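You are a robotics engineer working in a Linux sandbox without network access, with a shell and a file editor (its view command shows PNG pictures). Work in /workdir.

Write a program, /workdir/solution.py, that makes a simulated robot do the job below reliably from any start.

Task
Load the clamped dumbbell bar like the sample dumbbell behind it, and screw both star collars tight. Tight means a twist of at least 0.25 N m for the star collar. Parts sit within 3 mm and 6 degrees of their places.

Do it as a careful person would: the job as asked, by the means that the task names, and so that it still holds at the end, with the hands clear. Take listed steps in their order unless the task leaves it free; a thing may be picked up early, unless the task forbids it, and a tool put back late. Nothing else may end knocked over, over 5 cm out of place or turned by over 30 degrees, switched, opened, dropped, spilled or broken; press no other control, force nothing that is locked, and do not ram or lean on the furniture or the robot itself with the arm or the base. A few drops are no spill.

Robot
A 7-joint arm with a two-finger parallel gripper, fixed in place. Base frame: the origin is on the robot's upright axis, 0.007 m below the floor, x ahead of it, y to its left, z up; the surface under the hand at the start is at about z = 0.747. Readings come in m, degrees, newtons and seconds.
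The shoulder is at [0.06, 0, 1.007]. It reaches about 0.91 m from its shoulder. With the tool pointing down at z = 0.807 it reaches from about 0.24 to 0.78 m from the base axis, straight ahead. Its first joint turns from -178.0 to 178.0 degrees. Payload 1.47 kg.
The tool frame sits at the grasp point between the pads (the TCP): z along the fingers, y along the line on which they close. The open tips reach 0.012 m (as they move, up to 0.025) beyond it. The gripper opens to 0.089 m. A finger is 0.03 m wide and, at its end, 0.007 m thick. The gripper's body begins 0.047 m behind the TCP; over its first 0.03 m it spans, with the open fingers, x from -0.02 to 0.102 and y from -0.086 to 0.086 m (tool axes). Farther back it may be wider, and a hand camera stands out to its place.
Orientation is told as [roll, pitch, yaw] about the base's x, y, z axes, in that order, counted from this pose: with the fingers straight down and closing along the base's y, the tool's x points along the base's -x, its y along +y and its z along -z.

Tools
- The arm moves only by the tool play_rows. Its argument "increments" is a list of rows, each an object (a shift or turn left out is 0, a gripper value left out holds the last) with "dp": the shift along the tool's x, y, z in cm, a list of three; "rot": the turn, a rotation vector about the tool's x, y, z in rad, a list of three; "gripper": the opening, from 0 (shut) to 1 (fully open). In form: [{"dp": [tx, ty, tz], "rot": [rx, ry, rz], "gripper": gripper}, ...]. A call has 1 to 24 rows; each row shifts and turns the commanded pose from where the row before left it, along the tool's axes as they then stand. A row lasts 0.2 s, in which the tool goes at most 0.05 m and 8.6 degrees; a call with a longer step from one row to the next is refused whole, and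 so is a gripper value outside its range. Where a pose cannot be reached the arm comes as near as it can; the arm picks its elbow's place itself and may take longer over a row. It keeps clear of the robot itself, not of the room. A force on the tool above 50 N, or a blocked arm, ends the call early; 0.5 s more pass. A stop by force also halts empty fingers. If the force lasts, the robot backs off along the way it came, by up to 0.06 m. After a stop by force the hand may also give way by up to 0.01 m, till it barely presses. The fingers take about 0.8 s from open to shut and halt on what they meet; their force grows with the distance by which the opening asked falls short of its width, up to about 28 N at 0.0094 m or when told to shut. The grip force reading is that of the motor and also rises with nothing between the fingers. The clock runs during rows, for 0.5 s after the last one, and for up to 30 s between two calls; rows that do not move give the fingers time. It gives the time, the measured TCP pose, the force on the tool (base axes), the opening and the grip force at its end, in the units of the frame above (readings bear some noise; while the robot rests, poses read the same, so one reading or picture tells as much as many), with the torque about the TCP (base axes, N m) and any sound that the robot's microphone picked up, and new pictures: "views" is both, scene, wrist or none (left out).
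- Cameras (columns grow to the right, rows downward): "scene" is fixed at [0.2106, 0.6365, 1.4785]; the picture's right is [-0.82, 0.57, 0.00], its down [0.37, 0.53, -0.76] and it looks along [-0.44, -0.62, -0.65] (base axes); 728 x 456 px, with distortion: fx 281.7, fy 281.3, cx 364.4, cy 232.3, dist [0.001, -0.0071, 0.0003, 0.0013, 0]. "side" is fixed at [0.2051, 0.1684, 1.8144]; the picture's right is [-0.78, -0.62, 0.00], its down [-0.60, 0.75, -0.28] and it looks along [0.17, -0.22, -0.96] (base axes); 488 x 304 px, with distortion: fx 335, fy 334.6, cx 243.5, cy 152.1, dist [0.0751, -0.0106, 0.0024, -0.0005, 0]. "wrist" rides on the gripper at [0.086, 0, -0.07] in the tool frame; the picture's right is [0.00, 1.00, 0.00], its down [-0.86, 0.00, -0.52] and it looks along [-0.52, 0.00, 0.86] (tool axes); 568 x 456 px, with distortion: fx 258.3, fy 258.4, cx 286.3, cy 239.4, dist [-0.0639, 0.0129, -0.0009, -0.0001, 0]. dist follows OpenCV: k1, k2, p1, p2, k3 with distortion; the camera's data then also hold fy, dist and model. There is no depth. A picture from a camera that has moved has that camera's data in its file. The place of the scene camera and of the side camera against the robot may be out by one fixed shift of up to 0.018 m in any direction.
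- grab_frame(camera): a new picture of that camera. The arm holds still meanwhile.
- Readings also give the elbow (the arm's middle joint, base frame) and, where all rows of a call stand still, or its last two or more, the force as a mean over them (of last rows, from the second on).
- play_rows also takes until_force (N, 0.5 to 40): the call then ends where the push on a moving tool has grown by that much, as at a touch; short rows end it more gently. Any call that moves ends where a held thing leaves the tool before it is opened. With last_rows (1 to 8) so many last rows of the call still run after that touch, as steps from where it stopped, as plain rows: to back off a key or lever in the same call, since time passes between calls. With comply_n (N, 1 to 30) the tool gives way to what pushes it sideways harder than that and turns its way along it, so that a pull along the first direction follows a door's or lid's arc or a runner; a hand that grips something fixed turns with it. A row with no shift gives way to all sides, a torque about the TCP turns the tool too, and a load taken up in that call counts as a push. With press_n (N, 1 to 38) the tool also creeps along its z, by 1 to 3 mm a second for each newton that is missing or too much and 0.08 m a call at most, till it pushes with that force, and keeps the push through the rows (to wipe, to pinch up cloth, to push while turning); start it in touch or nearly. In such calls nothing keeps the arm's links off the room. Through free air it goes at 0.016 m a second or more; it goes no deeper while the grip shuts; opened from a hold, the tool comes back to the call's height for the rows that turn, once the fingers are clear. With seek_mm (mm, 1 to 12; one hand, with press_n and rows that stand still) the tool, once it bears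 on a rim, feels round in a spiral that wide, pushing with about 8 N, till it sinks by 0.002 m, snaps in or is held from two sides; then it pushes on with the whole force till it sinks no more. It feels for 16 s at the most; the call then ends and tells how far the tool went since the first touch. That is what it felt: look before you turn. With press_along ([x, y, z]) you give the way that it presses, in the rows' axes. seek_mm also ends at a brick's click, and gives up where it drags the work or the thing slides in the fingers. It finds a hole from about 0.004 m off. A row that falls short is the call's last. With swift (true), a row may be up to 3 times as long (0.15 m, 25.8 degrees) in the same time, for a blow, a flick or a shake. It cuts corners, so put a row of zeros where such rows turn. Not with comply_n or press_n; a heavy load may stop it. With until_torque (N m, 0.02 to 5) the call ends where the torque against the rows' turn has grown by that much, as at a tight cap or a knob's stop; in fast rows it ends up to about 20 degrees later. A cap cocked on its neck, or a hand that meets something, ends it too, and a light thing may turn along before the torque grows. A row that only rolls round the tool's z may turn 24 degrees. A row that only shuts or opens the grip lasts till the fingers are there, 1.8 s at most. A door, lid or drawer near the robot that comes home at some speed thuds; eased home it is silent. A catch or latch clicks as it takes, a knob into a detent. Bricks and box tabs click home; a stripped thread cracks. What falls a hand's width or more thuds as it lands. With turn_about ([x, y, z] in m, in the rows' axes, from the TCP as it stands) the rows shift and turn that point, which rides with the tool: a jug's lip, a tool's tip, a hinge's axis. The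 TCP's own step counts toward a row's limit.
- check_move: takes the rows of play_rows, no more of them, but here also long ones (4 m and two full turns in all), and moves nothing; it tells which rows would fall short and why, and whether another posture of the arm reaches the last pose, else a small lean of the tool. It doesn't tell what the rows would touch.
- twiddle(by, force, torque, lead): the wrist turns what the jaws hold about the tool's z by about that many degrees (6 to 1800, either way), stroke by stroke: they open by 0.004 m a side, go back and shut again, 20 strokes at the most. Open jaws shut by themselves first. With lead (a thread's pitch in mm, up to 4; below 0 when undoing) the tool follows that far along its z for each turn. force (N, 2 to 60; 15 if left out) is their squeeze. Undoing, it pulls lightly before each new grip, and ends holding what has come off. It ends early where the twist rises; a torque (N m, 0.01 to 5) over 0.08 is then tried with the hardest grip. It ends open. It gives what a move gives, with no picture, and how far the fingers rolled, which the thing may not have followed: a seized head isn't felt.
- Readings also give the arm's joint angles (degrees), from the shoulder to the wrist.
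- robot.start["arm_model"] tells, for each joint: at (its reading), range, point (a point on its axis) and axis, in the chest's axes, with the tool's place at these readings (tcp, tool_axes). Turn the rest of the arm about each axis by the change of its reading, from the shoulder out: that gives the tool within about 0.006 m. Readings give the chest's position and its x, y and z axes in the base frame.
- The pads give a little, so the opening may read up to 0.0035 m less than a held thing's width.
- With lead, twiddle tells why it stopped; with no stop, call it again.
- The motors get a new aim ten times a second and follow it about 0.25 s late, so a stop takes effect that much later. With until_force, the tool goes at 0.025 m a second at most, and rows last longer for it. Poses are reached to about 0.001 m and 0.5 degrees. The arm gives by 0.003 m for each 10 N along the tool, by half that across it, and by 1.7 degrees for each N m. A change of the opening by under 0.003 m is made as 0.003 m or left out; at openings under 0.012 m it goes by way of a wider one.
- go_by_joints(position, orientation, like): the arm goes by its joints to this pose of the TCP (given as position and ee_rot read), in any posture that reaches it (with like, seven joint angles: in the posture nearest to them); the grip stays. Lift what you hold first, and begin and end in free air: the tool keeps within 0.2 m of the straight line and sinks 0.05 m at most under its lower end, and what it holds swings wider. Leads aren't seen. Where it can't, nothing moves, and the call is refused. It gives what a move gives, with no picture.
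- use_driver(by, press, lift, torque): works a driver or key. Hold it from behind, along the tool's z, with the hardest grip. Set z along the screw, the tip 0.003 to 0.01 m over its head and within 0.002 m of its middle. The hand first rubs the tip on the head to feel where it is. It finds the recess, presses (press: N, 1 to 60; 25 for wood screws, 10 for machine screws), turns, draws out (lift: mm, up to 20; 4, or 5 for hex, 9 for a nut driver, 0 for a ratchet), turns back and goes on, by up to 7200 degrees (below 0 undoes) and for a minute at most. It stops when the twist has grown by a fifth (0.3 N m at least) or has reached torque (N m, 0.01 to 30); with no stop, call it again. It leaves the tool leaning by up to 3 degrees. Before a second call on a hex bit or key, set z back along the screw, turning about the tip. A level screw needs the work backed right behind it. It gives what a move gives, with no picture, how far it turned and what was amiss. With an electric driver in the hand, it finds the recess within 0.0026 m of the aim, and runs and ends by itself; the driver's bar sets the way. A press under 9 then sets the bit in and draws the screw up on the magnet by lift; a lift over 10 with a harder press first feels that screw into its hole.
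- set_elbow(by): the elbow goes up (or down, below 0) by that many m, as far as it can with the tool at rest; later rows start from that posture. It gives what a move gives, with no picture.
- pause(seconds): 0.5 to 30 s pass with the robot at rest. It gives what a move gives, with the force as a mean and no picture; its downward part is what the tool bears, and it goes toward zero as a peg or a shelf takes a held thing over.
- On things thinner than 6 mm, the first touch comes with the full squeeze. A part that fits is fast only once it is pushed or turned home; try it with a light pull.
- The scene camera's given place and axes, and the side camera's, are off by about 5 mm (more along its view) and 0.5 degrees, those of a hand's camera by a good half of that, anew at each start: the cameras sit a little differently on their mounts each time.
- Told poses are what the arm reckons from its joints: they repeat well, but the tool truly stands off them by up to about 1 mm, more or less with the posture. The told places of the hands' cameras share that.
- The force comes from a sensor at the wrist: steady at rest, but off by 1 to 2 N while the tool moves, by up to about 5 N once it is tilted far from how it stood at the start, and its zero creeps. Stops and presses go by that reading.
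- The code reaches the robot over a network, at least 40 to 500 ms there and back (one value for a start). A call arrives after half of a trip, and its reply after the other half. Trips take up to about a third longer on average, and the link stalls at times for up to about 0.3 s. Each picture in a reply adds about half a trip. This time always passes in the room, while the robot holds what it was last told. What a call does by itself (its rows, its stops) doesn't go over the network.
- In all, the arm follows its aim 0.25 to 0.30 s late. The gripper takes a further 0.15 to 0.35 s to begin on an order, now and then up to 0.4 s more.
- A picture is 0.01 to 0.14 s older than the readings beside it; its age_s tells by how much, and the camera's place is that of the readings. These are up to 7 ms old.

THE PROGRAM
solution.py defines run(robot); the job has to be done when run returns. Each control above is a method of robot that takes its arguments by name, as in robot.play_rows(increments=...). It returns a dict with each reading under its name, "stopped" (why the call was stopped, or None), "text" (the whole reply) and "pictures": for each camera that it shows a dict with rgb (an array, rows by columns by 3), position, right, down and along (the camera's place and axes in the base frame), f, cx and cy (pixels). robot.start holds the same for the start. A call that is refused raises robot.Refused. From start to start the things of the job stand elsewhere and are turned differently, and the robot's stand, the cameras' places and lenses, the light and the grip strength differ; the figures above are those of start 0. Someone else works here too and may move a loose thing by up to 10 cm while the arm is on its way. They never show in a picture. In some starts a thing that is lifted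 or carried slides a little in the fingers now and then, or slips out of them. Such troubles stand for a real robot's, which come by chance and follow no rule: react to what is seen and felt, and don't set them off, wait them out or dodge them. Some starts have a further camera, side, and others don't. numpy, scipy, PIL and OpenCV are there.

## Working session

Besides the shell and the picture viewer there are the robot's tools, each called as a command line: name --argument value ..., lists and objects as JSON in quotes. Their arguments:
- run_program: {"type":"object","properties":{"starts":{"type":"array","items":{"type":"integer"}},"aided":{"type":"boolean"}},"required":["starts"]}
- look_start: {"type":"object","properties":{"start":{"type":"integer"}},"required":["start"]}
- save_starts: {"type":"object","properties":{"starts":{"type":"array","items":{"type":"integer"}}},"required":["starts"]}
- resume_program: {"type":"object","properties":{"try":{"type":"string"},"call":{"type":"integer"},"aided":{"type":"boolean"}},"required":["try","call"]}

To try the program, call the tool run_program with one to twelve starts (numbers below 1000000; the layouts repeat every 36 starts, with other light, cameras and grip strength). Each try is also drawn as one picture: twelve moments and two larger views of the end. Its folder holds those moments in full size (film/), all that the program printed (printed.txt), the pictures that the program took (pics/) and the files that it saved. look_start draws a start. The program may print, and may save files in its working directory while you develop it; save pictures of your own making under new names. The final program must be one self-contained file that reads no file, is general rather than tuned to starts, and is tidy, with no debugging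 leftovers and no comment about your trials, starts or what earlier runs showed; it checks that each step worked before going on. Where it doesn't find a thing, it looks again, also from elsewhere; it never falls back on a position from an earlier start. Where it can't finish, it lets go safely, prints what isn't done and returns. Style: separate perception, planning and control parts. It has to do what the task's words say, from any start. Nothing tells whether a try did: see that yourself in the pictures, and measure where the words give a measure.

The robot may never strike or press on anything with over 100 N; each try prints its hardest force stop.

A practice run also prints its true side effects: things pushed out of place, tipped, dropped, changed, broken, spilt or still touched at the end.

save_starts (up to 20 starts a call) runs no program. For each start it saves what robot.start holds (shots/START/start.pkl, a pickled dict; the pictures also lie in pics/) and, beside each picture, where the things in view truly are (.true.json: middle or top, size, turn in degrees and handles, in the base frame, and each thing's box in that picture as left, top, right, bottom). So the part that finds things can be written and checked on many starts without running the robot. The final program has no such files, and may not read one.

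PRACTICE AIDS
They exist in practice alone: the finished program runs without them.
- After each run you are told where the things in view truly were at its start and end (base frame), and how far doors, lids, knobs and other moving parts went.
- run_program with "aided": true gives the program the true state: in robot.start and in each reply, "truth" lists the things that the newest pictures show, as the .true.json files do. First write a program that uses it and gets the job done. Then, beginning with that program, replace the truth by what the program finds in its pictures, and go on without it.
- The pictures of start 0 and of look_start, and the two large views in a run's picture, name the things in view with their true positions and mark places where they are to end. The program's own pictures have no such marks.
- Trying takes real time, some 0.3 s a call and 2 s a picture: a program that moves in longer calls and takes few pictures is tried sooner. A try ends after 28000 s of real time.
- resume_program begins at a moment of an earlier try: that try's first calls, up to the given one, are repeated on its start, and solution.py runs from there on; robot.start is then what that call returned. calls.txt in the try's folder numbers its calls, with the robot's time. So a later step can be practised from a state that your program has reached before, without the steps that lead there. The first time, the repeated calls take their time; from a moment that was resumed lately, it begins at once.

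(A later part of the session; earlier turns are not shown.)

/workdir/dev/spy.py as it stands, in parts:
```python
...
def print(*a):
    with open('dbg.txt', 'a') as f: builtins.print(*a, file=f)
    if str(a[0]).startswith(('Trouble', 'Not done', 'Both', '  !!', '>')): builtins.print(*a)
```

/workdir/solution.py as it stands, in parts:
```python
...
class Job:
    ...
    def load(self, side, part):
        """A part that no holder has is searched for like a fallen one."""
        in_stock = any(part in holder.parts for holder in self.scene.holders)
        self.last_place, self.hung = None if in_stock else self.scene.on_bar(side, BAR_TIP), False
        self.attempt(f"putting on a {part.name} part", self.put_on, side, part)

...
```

run_program --starts '[213,214,215,216,217,218,219,220,221,222,223,224]'

```text
start 213: the program ran to its end; ended at 1334 s after 546 calls; force stops 0; side effects: none; picture: runs/040_start213/film.png
truly, at the start (base frame, m): red weight plate middle [0.205, 0.472, 0.8], turned 74.0 degrees; red weight plate middle [0.078, 0.508, 0.8], turned 74.0 degrees; blue weight plate middle [0.289, 0.448, 0.789], turned 74.0 degrees; blue weight plate middle [0.12, 0.496, 0.789], turned 74.0 degrees; yellow weight plate middle [0.247, 0.46, 0.782], turned 74.0 degrees; red weight plate middle [0.606, 0.333, 0.8], turned 13.0 degrees; red weight plate middle [0.636, 0.205, 0.8], turned 13.0 degrees; blue weight plate middle [0.595, 0.376, 0.789], turned 13.0 degrees; blue weight plate middle [0.626, 0.247, 0.789], turned 13.0 degrees; yellow weight plate middle [0.646, 0.162, 0.782], turned 13.0 degrees; star collar middle [0.163, 0.484, 0.781], turned -15.0 degrees; star collar middle [0.616, 0.29, 0.781], turned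 -75.0 degrees
truly, at the end (base frame, m): red weight plate middle [0.381, 0.501, 0.839], turned 47.0 degrees; red weight plate middle [0.372, 0.509, 0.839], turned 47.0 degrees; blue weight plate middle [0.359, 0.522, 0.839], turned 47.0 degrees; blue weight plate middle [0.513, 0.378, 0.839], turned 47.0 degrees; yellow weight plate middle [0.352, 0.528, 0.839], turned 47.0 degrees; red weight plate middle [0.491, 0.398, 0.839], turned 47.0 degrees; red weight plate middle [0.499, 0.391, 0.839], turned 47.0 degrees; blue weight plate middle [0.365, 0.516, 0.839], turned -133.0 degrees; blue weight plate middle [0.506, 0.384, 0.839], turned 47.0 degrees; yellow weight plate middle [0.519, 0.372, 0.839], turned 47.0 degrees; star collar middle [0.343, 0.537, 0.84], turned -133.0 degrees; star collar middle [0.529, 0.363, 0.84], turned 47.0 degrees; slotted plate holder middle [0.184, 0.478, 0.757], turned -16.0 degrees; sample dumbbell middle [0.546, 0.629, 0.792], turned -50.0 degrees; sample sign middle [0.677, 0.709, 0.826], turned -43.0 degrees
Both ends are loaded like the sample and both collars are tight.

start 214: the program ran to its end; ended at 1423 s after 603 calls; force stops 0; side effects: none; picture: runs/040_start214/film.png
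truly, at the start (base frame, m): red weight plate middle [0.17, 0.504, 0.793], turned 39.0 degrees; red weight plate middle [0.086, 0.606, 0.793], turned 39.0 degrees; blue weight plate middle [0.225, 0.435, 0.782], turned 39.0 degrees; blue weight plate middle [0.114, 0.572, 0.782], turned 39.0 degrees; yellow weight plate middle [0.197, 0.469, 0.774], turned 39.0 degrees; red weight plate middle [0.353, 0.305, 0.793], turned 67.0 degrees; red weight plate middle [0.475, 0.254, 0.793], turned 67.0 degrees; blue weight plate middle [0.313, 0.322, 0.782], turned 67.0 degrees; blue weight plate middle [0.435, 0.271, 0.782], turned 67.0 degrees; yellow weight plate middle [0.516, 0.237, 0.774], turned 67.0 degrees; star collar middle [0.142, 0.538, 0.773], turned -50.0 degrees; star collar middle [0.394, 0.288, 0.773], turned -21.0 degrees; slotted plate holder middle [0.414, 0.28, 0.75], turned -23.0 degrees; slotted plate holder middle [0.156, 0.521, 0.75], turned -51.0 degrees
truly, at the end (base frame, m): red weight plate middle [0.292, 0.547, 0.831], turned -124.0 degrees; red weight plate middle [0.283, 0.554, 0.831], turned -124.0 degrees; blue weight plate middle [0.274, 0.559, 0.831], turned -124.0 degrees; blue weight plate middle [0.267, 0.564, 0.831], turned -124.0 degrees; yellow weight plate middle [0.26, 0.569, 0.831], turned -124.0 degrees; red weight plate middle [0.417, 0.463, 0.831], turned 56.0 degrees; red weight plate middle [0.426, 0.457, 0.831], turned -124.0 degrees; blue weight plate middle [0.442, 0.446, 0.831], turned 56.0 degrees; blue weight plate middle [0.435, 0.452, 0.831], turned -124.0 degrees; yellow weight plate middle [0.449, 0.442, 0.831], turned -124.0 degrees; star collar middle [0.249, 0.576, 0.832], turned 56.0 degrees; star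 collar middle [0.46, 0.435, 0.832], turned 56.0 degrees; slotted plate holder middle [0.414, 0.28, 0.75], turned -23.0 degrees; sample dumbbell middle [0.415, 0.646, 0.784], turned -31.0 degrees; sample sign middle [0.613, 0.702, 0.818], turned -21.0 degrees; slotted plate holder middle [0.156, 0.521, 0.75], turned -51.0 degrees
Both ends are loaded like the sample and both collars are tight.

start 215: the program ran to its end; ended at 1520 s after 618 calls; force stops 0; side effects: none; picture: runs/040_start215/film.png
truly, at the start (base frame, m): red weight plate middle [0.15, 0.501, 0.791], turned 39.0 degrees; red weight plate middle [0.068, 0.604, 0.791], turned 39.0 degrees; blue weight plate middle [0.205, 0.432, 0.78], turned 39.0 degrees; blue weight plate middle [0.095, 0.57, 0.78], turned 39.0 degrees; yellow weight plate middle [0.178, 0.466, 0.772], turned 39.0 degrees; red weight plate middle [0.393, 0.248, 0.791], turned 46.0 degrees; red weight plate middle [0.488, 0.156, 0.791], turned 46.0 degrees; blue weight plate middle [0.362, 0.279, 0.78], turned 46.0 degrees; blue weight plate middle [0.456, 0.187, 0.78], turned 46.0 degrees; yellow weight plate middle [0.519, 0.125, 0.772], turned 46.0 degrees; star collar middle [0.123, 0.535, 0.772], turned -51.0 degrees; star collar middle [0.425, 0.217, 0.772], turned -43.0 degrees; slotted plate holder middle [0.137, 0.518, 0.748], turned -51.0 degrees
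truly, at the end (base frame, m): red weight plate middle [0.308, 0.501, 0.83], turned -131.0 degrees; red weight plate middle [0.3, 0.508, 0.83], turned -131.0 degrees; blue weight plate middle [0.292, 0.514, 0.83], turned -131.0 degrees; blue weight plate middle [0.285, 0.52, 0.83], turned -131.0 degrees; yellow weight plate middle [0.279, 0.526, 0.83], turned -131.0 degrees; red weight plate middle [0.423, 0.402, 0.83], turned 49.0 degrees; red weight plate middle [0.431, 0.395, 0.83], turned -131.0 degrees; blue weight plate middle [0.438, 0.389, 0.83], turned 49.0 degrees; blue weight plate middle [0.445, 0.383, 0.83], turned 49.0 degrees; yellow weight plate middle [0.452, 0.377, 0.83], turned -131.0 degrees; star collar middle [0.269, 0.534, 0.831], turned -131.0 degrees; star collar middle [0.462, 0.369, 0.831], turned 49.0 degrees; slotted plate holder middle [0.44, 0.202, 0.748], turned -44.0 degrees; sample dumbbell middle [0.477, 0.589, 0.783], turned -53.0 degrees; sample sign middle [0.624, 0.682, 0.816], turned -44.0 degrees; slotted plate holder middle [0.137, 0.518, 0.748], turned -51.0 degrees
Trouble in putting on a collar part: the part has slipped out of the fingers.
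Both ends are loaded like the sample and both collars are tight.

start 216: the program ran to its end; ended at 1313 s after 528 calls; force stops 0; side effects: none; picture: runs/040_start216/film.png
truly, at the start (base frame, m): red weight plate middle [0.409, 0.135, 0.802], turned -42.0 degrees; red weight plate middle [0.496, 0.234, 0.802], turned -42.0 degrees; blue weight plate middle [0.35, 0.07, 0.792], turned -42.0 degrees; blue weight plate middle [0.467, 0.201, 0.792], turned -42.0 degrees; yellow weight plate middle [0.379, 0.103, 0.784], turned -42.0 degrees; red weight plate middle [0.33, -0.144, 0.802], turned -18.0 degrees; red weight plate middle [0.289, -0.27, 0.802], turned -18.0 degrees; blue weight plate middle [0.344, -0.102, 0.792], turned -18.0 degrees; blue weight plate middle [0.303, -0.228, 0.792], turned -18.0 degrees; yellow weight plate middle [0.276, -0.311, 0.784], turned -18.0 degrees; star collar middle [0.438, 0.168, 0.783], turned -131.0 degrees; star collar middle [0.317, -0.186, 0.783], turned -107.0 degrees; slotted plate holder middle [0.423, 0.152, 0.76], turned -132.0 degrees
truly, at the end (base frame, m): red weight plate middle [0.54, -0.021, 0.841], turned 168.0 degrees; red weight plate middle [0.542, -0.01, 0.841], turned 168.0 degrees; blue weight plate middle [0.544, 0.0, 0.841], turned 168.0 degrees; blue weight plate middle [0.546, 0.009, 0.841], turned 168.0 degrees; yellow weight plate middle [0.548, 0.017, 0.841], turned 168.0 degrees; red weight plate middle [0.509, -0.169, 0.841], turned -12.0 degrees; red weight plate middle [0.507, -0.18, 0.841], turned 168.0 degrees; blue weight plate middle [0.505, -0.189, 0.841], turned -12.0 degrees; blue weight plate middle [0.504, -0.198, 0.841], turned 168.0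 degrees; yellow weight plate middle [0.502, -0.206, 0.841], turned 168.0 degrees; star collar middle [0.55, 0.03, 0.842], turned 168.0 degrees; star collar middle [0.499, -0.219, 0.842], turned 168.0 degrees; slotted plate holder middle [0.423, 0.152, 0.76], turned -132.0 degrees; sample dumbbell middle [0.69, -0.197, 0.794], turned -96.0 degrees; sample sign middle [0.862, -0.151, 0.828], turned -101.0 degrees; slotted plate holder middle [0.31, -0.207, 0.76], turned -108.0 degrees
Both ends are loaded like the sample and both collars are tight.

start 217: the program ran to its end; ended at 1424 s after 546 calls; force stops 0; side effects: none; picture: runs/040_start217/film.png
truly, at the start (base frame, m): red weight plate middle [0.438, 0.145, 0.8], turned -18.0 degrees; red weight plate middle [0.478, 0.271, 0.8], turned -18.0 degrees; blue weight plate middle [0.411, 0.061, 0.789], turned -18.0 degrees; blue weight plate middle [0.464, 0.229, 0.789], turned -18.0 degrees; yellow weight plate middle [0.424, 0.103, 0.781], turned -18.0 degrees; red weight plate middle [0.335, -0.092, 0.8], turned 20.0 degrees; red weight plate middle [0.381, -0.216, 0.8], turned 20.0 degrees; blue weight plate middle [0.32, -0.051, 0.789], turned 20.0 degrees; blue weight plate middle [0.365, -0.175, 0.789], turned 20.0 degrees; yellow weight plate middle [0.396, -0.257, 0.781], turned 20.0 degrees; star collar middle [0.451, 0.187, 0.78], turned -107.0 degrees; star collar middle [0.35, -0.133, 0.78], turned -68.0 degrees; slotted plate holder middle [0.444, 0.166, 0.757], turned -108.0 degrees
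truly, at the end (base frame, m): red weight plate middle [0.545, 0.085, 0.838], turned 172.0 degrees; red weight plate middle [0.546, 0.095, 0.838], turned 172.0 degrees; blue weight plate middle [0.518, -0.094, 0.838], turned 172.0 degrees; blue weight plate middle [0.548, 0.105, 0.838], turned 172.0 degrees; yellow weight plate middle [0.55, 0.123, 0.838], turned 172.0 degrees; red weight plate middle [0.521, -0.076, 0.838], turned 172.0 degrees; red weight plate middle [0.522, -0.065, 0.838], turned 172.0 degrees; blue weight plate middle [0.549, 0.114, 0.838], turned 172.0 degrees; blue weight plate middle [0.519, -0.086, 0.838], turned 172.0 degrees; yellow weight plate middle [0.517, -0.103, 0.838], turned 172.0 degrees; star collar middle [0.552, 0.135, 0.839], turned 172.0 degrees; star collar middle [0.515, -0.116, 0.839], turned 172.0 degrees; sample dumbbell middle [0.623, -0.12, 0.791], turned -107.0 degrees; slotted plate holder middle [0.358, -0.154, 0.757], turned -70.0 degrees; slotted plate holder middle [0.444, 0.166, 0.757], turned -108.0 degrees; sample sign middle [0.864, -0.148, 0.825], turned -100.0 degrees
Both ends are loaded like the sample and both collars are tight.

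start 218: the program ran to its end; ended at 1297 s after 546 calls; force stops 0; side effects: none; picture: runs/040_start218/film.png
truly, at the start (base frame, m): red weight plate middle [0.269, 0.375, 0.8], turned 27.0 degrees; red weight plate middle [0.209, 0.493, 0.8], turned 27.0 degrees; blue weight plate middle [0.308, 0.297, 0.789], turned 27.0 degrees; blue weight plate middle [0.229, 0.454, 0.789], turned 27.0 degrees; yellow weight plate middle [0.288, 0.336, 0.781], turned 27.0 degrees; red weight plate middle [0.401, 0.205, 0.8], turned 53.0 degrees; red weight plate middle [0.506, 0.124, 0.8], turned 53.0 degrees; blue weight plate middle [0.366, 0.231, 0.789], turned 53.0 degrees; blue weight plate middle [0.471, 0.151, 0.789], turned 53.0 degrees; yellow weight plate middle [0.541, 0.098, 0.781], turned 53.0 degrees; star collar middle [0.249, 0.414, 0.781], turned -62.0 degrees; star collar middle [0.436, 0.178, 0.781], turned -36.0 degrees; slotted plate holder middle [0.453, 0.165, 0.757], turned -37.0 degrees; slotted plate holder middle [0.259, 0.395, 0.757], turned -63.0 degrees
truly, at the end (base frame, m): red weight plate middle [0.406, 0.468, 0.839], turned -139.0 degrees; red weight plate middle [0.399, 0.477, 0.839], turned -139.0 degrees; blue weight plate middle [0.387, 0.491, 0.839], turned -140.0 degrees; blue weight plate middle [0.392, 0.484, 0.839], turned -140.0 degrees; yellow weight plate middle [0.381, 0.497, 0.839], turned -140.0 degrees; red weight plate middle [0.504, 0.353, 0.839], turned 41.0 degrees; red weight plate middle [0.511, 0.345, 0.839], turned -139.0 degrees; blue weight plate middle [0.523, 0.33, 0.839], turned 41.0 degrees; blue weight plate middle [0.518, 0.337, 0.839], turned -139.0 degrees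; yellow weight plate middle [0.529, 0.324, 0.839], turned -139.0 degrees; star collar middle [0.372, 0.507, 0.84], turned 41.0 degrees; star collar middle [0.537, 0.314, 0.84], turned 41.0 degrees; slotted plate holder middle [0.453, 0.165, 0.757], turned -37.0 degrees; sample dumbbell middle [0.497, 0.569, 0.792], turned -37.0 degrees; slotted plate holder middle [0.259, 0.395, 0.757], turned -63.0 degrees; sample sign middle [0.696, 0.621, 0.826], turned -36.0 degrees
Both ends are loaded like the sample and both collars are tight.

start 219: the program ran to its end; ended at 1516 s after 631 calls; force stops 0; side effects: none; picture: runs/040_start219/film.png
truly, at the start (base frame, m): red weight plate middle [0.184, 0.585, 0.804], turned 37.0 degrees; red weight plate middle [0.104, 0.69, 0.804], turned 37.0 degrees; blue weight plate middle [0.238, 0.516, 0.793], turned 37.0 degrees; blue weight plate middle [0.131, 0.655, 0.793], turned 37.0 degrees; yellow weight plate middle [0.211, 0.551, 0.785], turned 37.0 degrees; red weight plate middle [0.402, 0.417, 0.804], turned 65.0 degrees; red weight plate middle [0.522, 0.361, 0.804], turned 65.0 degrees; blue weight plate middle [0.362, 0.436, 0.793], turned 65.0 degrees; blue weight plate middle [0.482, 0.379, 0.793], turned 65.0 degrees; yellow weight plate middle [0.561, 0.342, 0.785], turned 65.0 degrees; star collar middle [0.158, 0.62, 0.785], turned -52.0 degrees; star collar middle [0.442, 0.398, 0.785], turned -24.0 degrees; slotted plate holder middle [0.462, 0.389, 0.761], turned -25.0 degrees
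truly, at the end (base frame, m): red weight plate middle [0.27, 0.662, 0.843], turned 54.0 degrees; red weight plate middle [0.261, 0.668, 0.843], turned 54.0 degrees; blue weight plate middle [0.417, 0.557, 0.843], turned -126.0 degrees; blue weight plate middle [0.253, 0.674, 0.843], turned 54.0 degrees; yellow weight plate middle [0.424, 0.552, 0.843], turned 54.0 degrees; red weight plate middle [0.393, 0.574, 0.843], turned 54.0 degrees; red weight plate middle [0.402, 0.568, 0.843], turned -126.0 degrees; blue weight plate middle [0.41, 0.562, 0.843], turned 54.0 degrees; blue weight plate middle [0.245, 0.68, 0.843], turned 54.0 degrees; yellow weight plate middle [0.238, 0.684, 0.843], turned 54.0 degrees; star collar middle [0.228, 0.692, 0.844], turned 54.0 degrees; star collar middle [0.434, 0.544, 0.844], turned 54.0 degrees; slotted plate holder middle [0.462, 0.389, 0.761], turned -25.0 degrees; sample dumbbell middle [0.381, 0.818, 0.796], turned -38.0 degrees; slotted plate holder middle [0.171, 0.603, 0.761], turned -53.0 degrees; sample sign middle [0.536, 0.901, 0.829], turned -35.0 degrees
Both ends are loaded like the sample and both collars are tight.

start 220: the program ran to its end; ended at 1484 s after 570 calls; force stops 0; side effects: none; picture: runs/040_start220/film.png
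truly, at the start (base frame, m): red weight plate middle [0.088, 0.518, 0.792], turned 53.0 degrees; red weight plate middle [-0.017, 0.598, 0.792], turned 53.0 degrees; blue weight plate middle [0.158, 0.464, 0.781], turned 53.0 degrees; blue weight plate middle [0.018, 0.571, 0.781], turned 53.0 degrees; yellow weight plate middle [0.123, 0.491, 0.773], turned 53.0 degrees; red weight plate middle [0.275, 0.382, 0.792], turned 78.0 degrees; red weight plate middle [0.404, 0.355, 0.792], turned 78.0 degrees; blue weight plate middle [0.232, 0.391, 0.781], turned 78.0 degrees; blue weight plate middle [0.361, 0.364, 0.781], turned 78.0 degrees; yellow weight plate middle [0.447, 0.346, 0.773], turned 78.0 degrees; star collar middle [0.053, 0.544, 0.772], turned -37.0 degrees; star collar middle [0.318, 0.373, 0.772], turned -10.0 degrees; slotted plate holder middle [0.071, 0.531, 0.749], turned -37.0 degrees
truly, at the end (base frame, m): red weight plate middle [0.235, 0.582, 0.83], turned -127.0 degrees; red weight plate middle [0.226, 0.589, 0.83], turned -127.0 degrees; blue weight plate middle [0.218, 0.595, 0.83], turned -127.0 degrees; blue weight plate middle [0.211, 0.6, 0.83], turned -128.0 degrees; yellow weight plate middle [0.205, 0.606, 0.83], turned -128.0 degrees; red weight plate middle [0.364, 0.484, 0.83], turned 53.0 degrees; red weight plate middle [0.355, 0.49, 0.83], turned -127.0 degrees; blue weight plate middle [0.378, 0.472, 0.83], turned 52.0 degrees; blue weight plate middle [0.372, 0.478, 0.83], turned -128.0 degrees; yellow weight plate middle [0.385, 0.467, 0.83], turned -127.0 degrees; star collar middle [0.194, 0.613, 0.831], turned -128.0 degrees; star collar middle [0.396, 0.459, 0.831], turned 52.0 degrees; slotted plate holder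 middle [0.071, 0.531, 0.749], turned -37.0 degrees; sample dumbbell middle [0.366, 0.685, 0.783], turned -22.0 degrees; slotted plate holder middle [0.34, 0.369, 0.749], turned -12.0 degrees; sample sign middle [0.521, 0.788, 0.817], turned -38.0 degrees
Both ends are loaded like the sample and both collars are tight.

start 221: the program ran to its end; ended at 1557 s after 569 calls; force stops 0; side effects: none; picture: runs/040_start221/film.png
truly, at the start (base frame, m): red weight plate middle [0.371, 0.367, 0.797], turned 39.0 degrees; red weight plate middle [0.288, 0.47, 0.797], turned 39.0 degrees; blue weight plate middle [0.426, 0.298, 0.786], turned 39.0 degrees; blue weight plate middle [0.316, 0.435, 0.786], turned 39.0 degrees; yellow weight plate middle [0.398, 0.332, 0.778], turned 39.0 degrees; red weight plate middle [0.492, 0.185, 0.797], turned 23.0 degrees; red weight plate middle [0.544, 0.064, 0.797], turned 23.0 degrees; blue weight plate middle [0.475, 0.226, 0.786], turned 23.0 degrees; blue weight plate middle [0.527, 0.104, 0.786], turned 23.0 degrees; yellow weight plate middle [0.561, 0.023, 0.778], turned 23.0 degrees; star collar middle [0.343, 0.401, 0.777], turned -51.0 degrees; star collar middle [0.509, 0.145, 0.777], turned -65.0 degrees; slotted plate holder middle [0.357, 0.384, 0.754], turned -51.0 degrees
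truly, at the end (base frame, m): red weight plate middle [0.509, 0.409, 0.835], turned 34.0 degrees; red weight plate middle [0.503, 0.419, 0.835], turned -146.0 degrees; blue weight plate middle [0.497, 0.427, 0.835], turned 34.0 degrees; blue weight plate middle [0.492, 0.434, 0.835], turned 34.0 degrees; yellow weight plate middle [0.487, 0.441, 0.835], turned 34.0 degrees; red weight plate middle [0.592, 0.284, 0.835], turned 34.0 degrees; red weight plate middle [0.599, 0.274, 0.835], turned 34.0 degrees; blue weight plate middle [0.604, 0.266, 0.835], turned 34.0 degrees; blue weight plate middle [0.609, 0.259, 0.835], turned 34.0 degrees; yellow weight plate middle [0.614, 0.252, 0.835], turned 34.0 degrees; star collar middle [0.48, 0.452, 0.836], turned -146.0 degrees; star collar middle [0.621, 0.241, 0.836], turned 34.0 degrees; slotted plate holder middle [0.357, 0.384, 0.754], turned -51.0 degrees; sample dumbbell middle [0.643, 0.504, 0.788], turned -34.0 degrees; sample sign middle [0.833, 0.546, 0.822], turned -58.0 degrees; slotted plate holder middle [0.518, 0.124, 0.754], turned -67.0 degrees
Both ends are loaded like the sample and both collars are tight.

start 222: the program ran to its end; ended at 1966 s after 737 calls; force stops 0; side effects: none; picture: runs/040_start222/film.png
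truly, at the start (base frame, m): red weight plate middle [0.441, 0.577, 0.787], turned 17.0 degrees; red weight plate middle [0.402, 0.703, 0.787], turned 17.0 degrees; blue weight plate middle [0.466, 0.493, 0.776], turned 17.0 degrees; blue weight plate middle [0.415, 0.661, 0.776], turned 17.0 degrees; yellow weight plate middle [0.453, 0.535, 0.768], turned 17.0 degrees; red weight plate middle [0.497, 0.231, 0.787], turned 58.0 degrees; red weight plate middle [0.609, 0.161, 0.787], turned 58.0 degrees; blue weight plate middle [0.459, 0.254, 0.776], turned 58.0 degrees; blue weight plate middle [0.571, 0.185, 0.776], turned 58.0 degrees; yellow weight plate middle [0.646, 0.138, 0.768], turned 58.0 degrees; star collar middle [0.428, 0.619, 0.767], turned -72.0 degrees; star collar middle [0.534, 0.208, 0.767], turned -30.0 degrees; slotted plate holder middle [0.553, 0.196, 0.744], turned -32.0 degrees
truly, at the end (base frame, m): red weight plate middle [0.558, 0.465, 0.825], turned 35.0 degrees; red weight plate middle [0.552, 0.474, 0.825], turned 35.0 degrees; blue weight plate middle [0.655, 0.323, 0.825], turned -145.0 degrees; blue weight plate middle [0.546, 0.482, 0.825], turned 35.0 degrees; yellow weight plate middle [0.536, 0.497, 0.825], turned -146.0 degrees; red weight plate middle [0.65, 0.332, 0.825], turned -145.0 degrees; red weight plate middle [0.644, 0.341, 0.825], turned -145.0 degrees; blue weight plate middle [0.541, 0.49, 0.825], turned -146.0 degrees; blue weight plate middle [0.661, 0.316, 0.825], turned -145.0 degrees; yellow weight plate middle [0.665, 0.309, 0.825], turned -145.0 degrees; star collar middle [0.529, 0.507, 0.826], turned 35.0 degrees; star collar middle [0.673, 0.298, 0.826], turned 35.0 degrees; sample dumbbell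 middle [0.741, 0.419, 0.778], turned -84.0 degrees; slotted plate holder middle [0.553, 0.196, 0.744], turned -32.0 degrees; sample sign middle [0.828, 0.648, 0.812], turned -56.0 degrees
Both ends are loaded like the sample and both collars are tight.

start 223: the program ran to its end; ended at 1443 s after 635 calls; force stops 0; side effects: none; picture: runs/040_start223/film.png
truly, at the start (base frame, m): red weight plate middle [0.163, 0.506, 0.801], turned 49.0 degrees; red weight plate middle [0.063, 0.592, 0.801], turned 49.0 degrees; blue weight plate middle [0.229, 0.449, 0.79], turned 49.0 degrees; blue weight plate middle [0.096, 0.564, 0.79], turned 49.0 degrees; yellow weight plate middle [0.196, 0.478, 0.782], turned 49.0 degrees; red weight plate middle [0.368, 0.306, 0.801], turned 42.0 degrees; red weight plate middle [0.456, 0.208, 0.801], turned 42.0 degrees; blue weight plate middle [0.339, 0.339, 0.79], turned 42.0 degrees; blue weight plate middle [0.427, 0.241, 0.79], turned 42.0 degrees; yellow weight plate middle [0.485, 0.175, 0.782], turned 42.0 degrees; star collar middle [0.129, 0.535, 0.781], turned -40.0 degrees; star collar middle [0.398, 0.274, 0.781], turned -47.0 degrees; slotted plate holder middle [0.412, 0.257, 0.758], turned -48.0 degrees
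truly, at the end (base frame, m): red weight plate middle [0.281, 0.557, 0.839], turned -126.0 degrees; red weight plate middle [0.272, 0.563, 0.839], turned -126.0 degrees; blue weight plate middle [0.427, 0.451, 0.839], turned 54.0 degrees; blue weight plate middle [0.263, 0.569, 0.839], turned -126.0 degrees; yellow weight plate middle [0.434, 0.446, 0.839], turned 54.0 degrees; red weight plate middle [0.403, 0.468, 0.839], turned 54.0 degrees; red weight plate middle [0.412, 0.462, 0.839], turned 54.0 degrees; blue weight plate middle [0.42, 0.456, 0.839], turned 54.0 degrees; blue weight plate middle [0.256, 0.574, 0.839], turned 54.0 degrees; yellow weight plate middle [0.249, 0.579, 0.839], turned -126.0 degrees; star collar middle [0.239, 0.586, 0.841], turned 54.0 degrees; star collar middle [0.445, 0.439, 0.841], turned 54.0 degrees; slotted plate holder middle [0.412, 0.257, 0.758], turned -48.0 degrees; sample dumbbell middle [0.463, 0.668, 0.793], turned -23.0 degrees; slotted plate holder middle [0.146, 0.521, 0.758], turned -41.0 degrees; sample sign middle [0.548, 0.801, 0.826], turned -36.0 degrees
Trouble in putting on a yellow part: the part has slipped out of the fingers.
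Trouble in putting on a yellow part: the part has slipped out of the fingers.
Both ends are loaded like the sample and both collars are tight.

start 224: the program ran to its end; ended at 1742 s after 687 calls; force stops 1, the hardest at 50 N; side effects: none; picture: runs/040_start224/film.png
truly, at the start (base frame, m): red weight plate middle [0.271, 0.298, 0.788], turned 7.0 degrees; red weight plate middle [0.254, 0.428, 0.788], turned 7.0 degrees; blue weight plate middle [0.282, 0.21, 0.777], turned 7.0 degrees; blue weight plate middle [0.259, 0.385, 0.777], turned 7.0 degrees; yellow weight plate middle [0.276, 0.254, 0.769], turned 7.0 degrees; red weight plate middle [0.403, 0.025, 0.788], turned 8.0 degrees; red weight plate middle [0.421, -0.106, 0.788], turned 8.0 degrees; blue weight plate middle [0.397, 0.069, 0.777], turned 8.0 degrees; blue weight plate middle [0.415, -0.062, 0.777], turned 8.0 degrees; yellow weight plate middle [0.426, -0.15, 0.769], turned 8.0 degrees; star collar middle [0.265, 0.341, 0.768], turned -82.0 degrees; star collar middle [0.409, -0.019, 0.768], turned -81.0 degrees; slotted plate holder middle [0.412, -0.041, 0.745], turned -82.0 degrees; sample dumbbell middle [0.625, 0.077, 0.78], turned -103.0 degrees
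truly, at the end (base frame, m): red weight plate middle [0.488, 0.264, 0.826], turned -166.0 degrees; red weight plate middle [0.486, 0.274, 0.826], turned -166.0 degrees; blue weight plate middle [0.483, 0.284, 0.826], turned -166.0 degrees; blue weight plate middle [0.481, 0.293, 0.826], turned -166.0 degrees; yellow weight plate middle [0.479, 0.301, 0.826], turned -166.0 degrees; red weight plate middle [0.524, 0.117, 0.826], turned 14.0 degrees; red weight plate middle [0.527, 0.106, 0.826], turned -166.0 degrees; blue weight plate middle [0.529, 0.097, 0.826], turned 14.0 degrees; blue weight plate middle [0.531, 0.088, 0.826], turned 14.0 degrees; yellow weight plate middle [0.534, 0.08, 0.826], turned -166.0 degrees; star collar middle [0.476, 0.314, 0.828], turned -166.0 degrees; star collar middle [0.536, 0.067, 0.828], turned 14.0 degrees; slotted plate holder middle [0.268, 0.319, 0.745], turned -83.0 degrees; sample dumbbell middle [0.625, 0.077, 0.78], turned -103.0 degrees; sample sign middle [0.828, 0.268, 0.813], turned -84.0 degrees; slotted plate holder middle [0.412, -0.041, 0.745], turned -82.0 degrees
Trouble in putting on a yellow part: the part has slipped out of the fingers.
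Trouble in putting on a collar part: the part has slipped out of the fingers.
Both ends are loaded like the sample and both collars are tight.
```

```bash
cd /workdir && cat > tmp/chk.py <<'EOF'
import numpy as np
E={213:"381 501 372 509 359 522 513 378 352 528 491 398 499 391 365 516 506 384 519 372 343 537 529 363",
214:"292 547 283 554 274 559 267 564 260 569 417 463 426 457 442 446 435 452 449 442 249 576 460 435",
215:"308 501 300 508 292 514 285 520 279 526 423 402 431 395 438 389 445 383 452 377 269 534 462 369",
216:"540 -21 542 -10 544 0 546 9 548 17 509 -169 507 -180 505 -189 504 -198 502 -206 550 30 499 -219",
217:"545 85 546 95 518 -94 548 105 550 123 521 -76 522 -65 549 114 519 -86 517 -103 552 135 515 -116",
218:"406 468 399 477 387 491 392 484 381 497 504 353 511 345 523 330 518 337 529 324 372 507 537 314",
219:"270 662 261 668 417 557 253 674 424 552 393 574 402 568 410 562 245 680 238 684 228 692 434 544",
220:"235 582 226 589 218 595 211 600 205 606 364 484 355 490 378 472 372 478 385 467 194 613 396 459",
221:"509 409 503 419 497 427 492 434 487 441 592 284 599 274 604 266 609 259 614 252 480 452 621 241",
222:"558 465 552 474 655 323 546 482 536 497 650 332 644 341 541 490 661 316 665 309 529 507 673 298",
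223:"281 557 272 563 427 451 263 569 434 446 403 468 412 462 420 456 256 574 249 579 239 586 445 439",
224:"488 264 486 274 483 284 481 293 479 301 524 117 527 106 529 97 531 88 534 80 476 314 536 67"}
K=np.array(list("RRBBYRRBBYCC")); W=np.array([75.5,86.5,96.5,105.5,114,127]); W=np.r_[-W[::-1],W]
for s,t in E.items():
    P=np.array(t.split(),float).reshape(-1,2); P-=P.mean(0); V=np.linalg.svd(P)[2]; a,b=(P@V.T).T; o=a.argsort()
    print(s,''.join(K[o]),'worst along %.1f across %.1f mm'%(abs(a[o]-W).max(),abs(b).max()))
EOF
dev/py tmp/chk.py; grep -h -A0 -o '"name": "sample dumbbell"[^}]*' shots/6/pics/*.true.json 2>/dev/null | head -2; dev/py - <<'EOF'
import json,glob
for f in glob.glob('shots/6/**/*.true.json',recursive=True):
    d=json.load(open(f)); d=d if isinstance(d,list) else d.get('things',d)
    for t in d:
        if isinstance(t,dict) and t.get('name') in('sample dumbbell','slotted plate holder'): print(t['name'],t.get('centre'),t.get('yaw'))
EOF
md5sum solution.py; cmp solution.py runs/040_start224/solution.py && echo same; cat runs/03[89]_start*/printed.txt | grep -c "^Trouble"; grep -l "^Trouble" runs/03[89]_start*/printed.txt | wc -l; grep -n "50 N" runs/040_start224/calls.txt | cut -c1-300; head -3 runs/040_start224/calls.txt
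```

```text
213 CYBBRRRRBBYC worst along 0.6 across 0.4 mm
214 CYBBRRRRBBYC worst along 0.4 across 0.6 mm
215 CYBBRRRRBBYC worst along 0.7 across 0.3 mm
216 CYBBRRRRBBYC worst along 0.6 across 0.6 mm
217 CYBBRRRRBBYC worst along 0.6 across 0.4 mm
218 CYBBRRRRBBYC worst along 0.4 across 0.5 mm
219 CYBBRRRRBBYC worst along 0.7 across 0.6 mm
220 CYBBRRRRBBYC worst along 0.5 across 0.8 mm
221 CYBBRRRRBBYC worst along 0.7 across 0.7 mm
222 CYBBRRRRBBYC worst along 0.5 across 0.7 mm
223 CYBBRRRRBBYC worst along 0.7 across 0.7 mm
224 CYBBRRRRBBYC worst along 0.5 across 0.7 mm
61bf0d3c4edbda47dc21eccb928d71c6  solution.py
same
19
11
1 0.9 s play_rows
2 4.6 s go_by_joints
3 5.9 s play_rows
```

View /workdir/runs/040_start222/film.png

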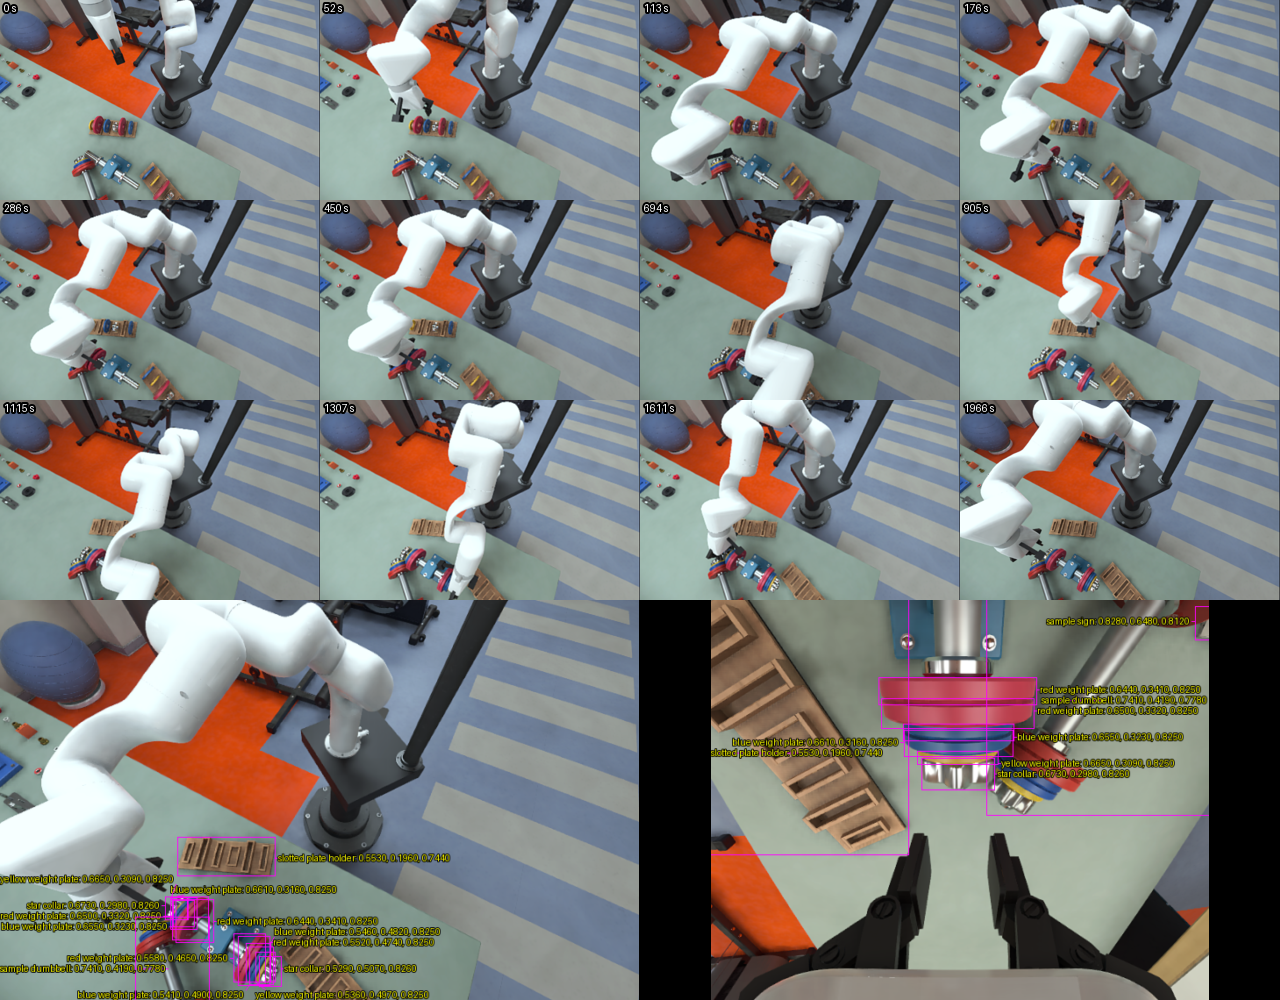

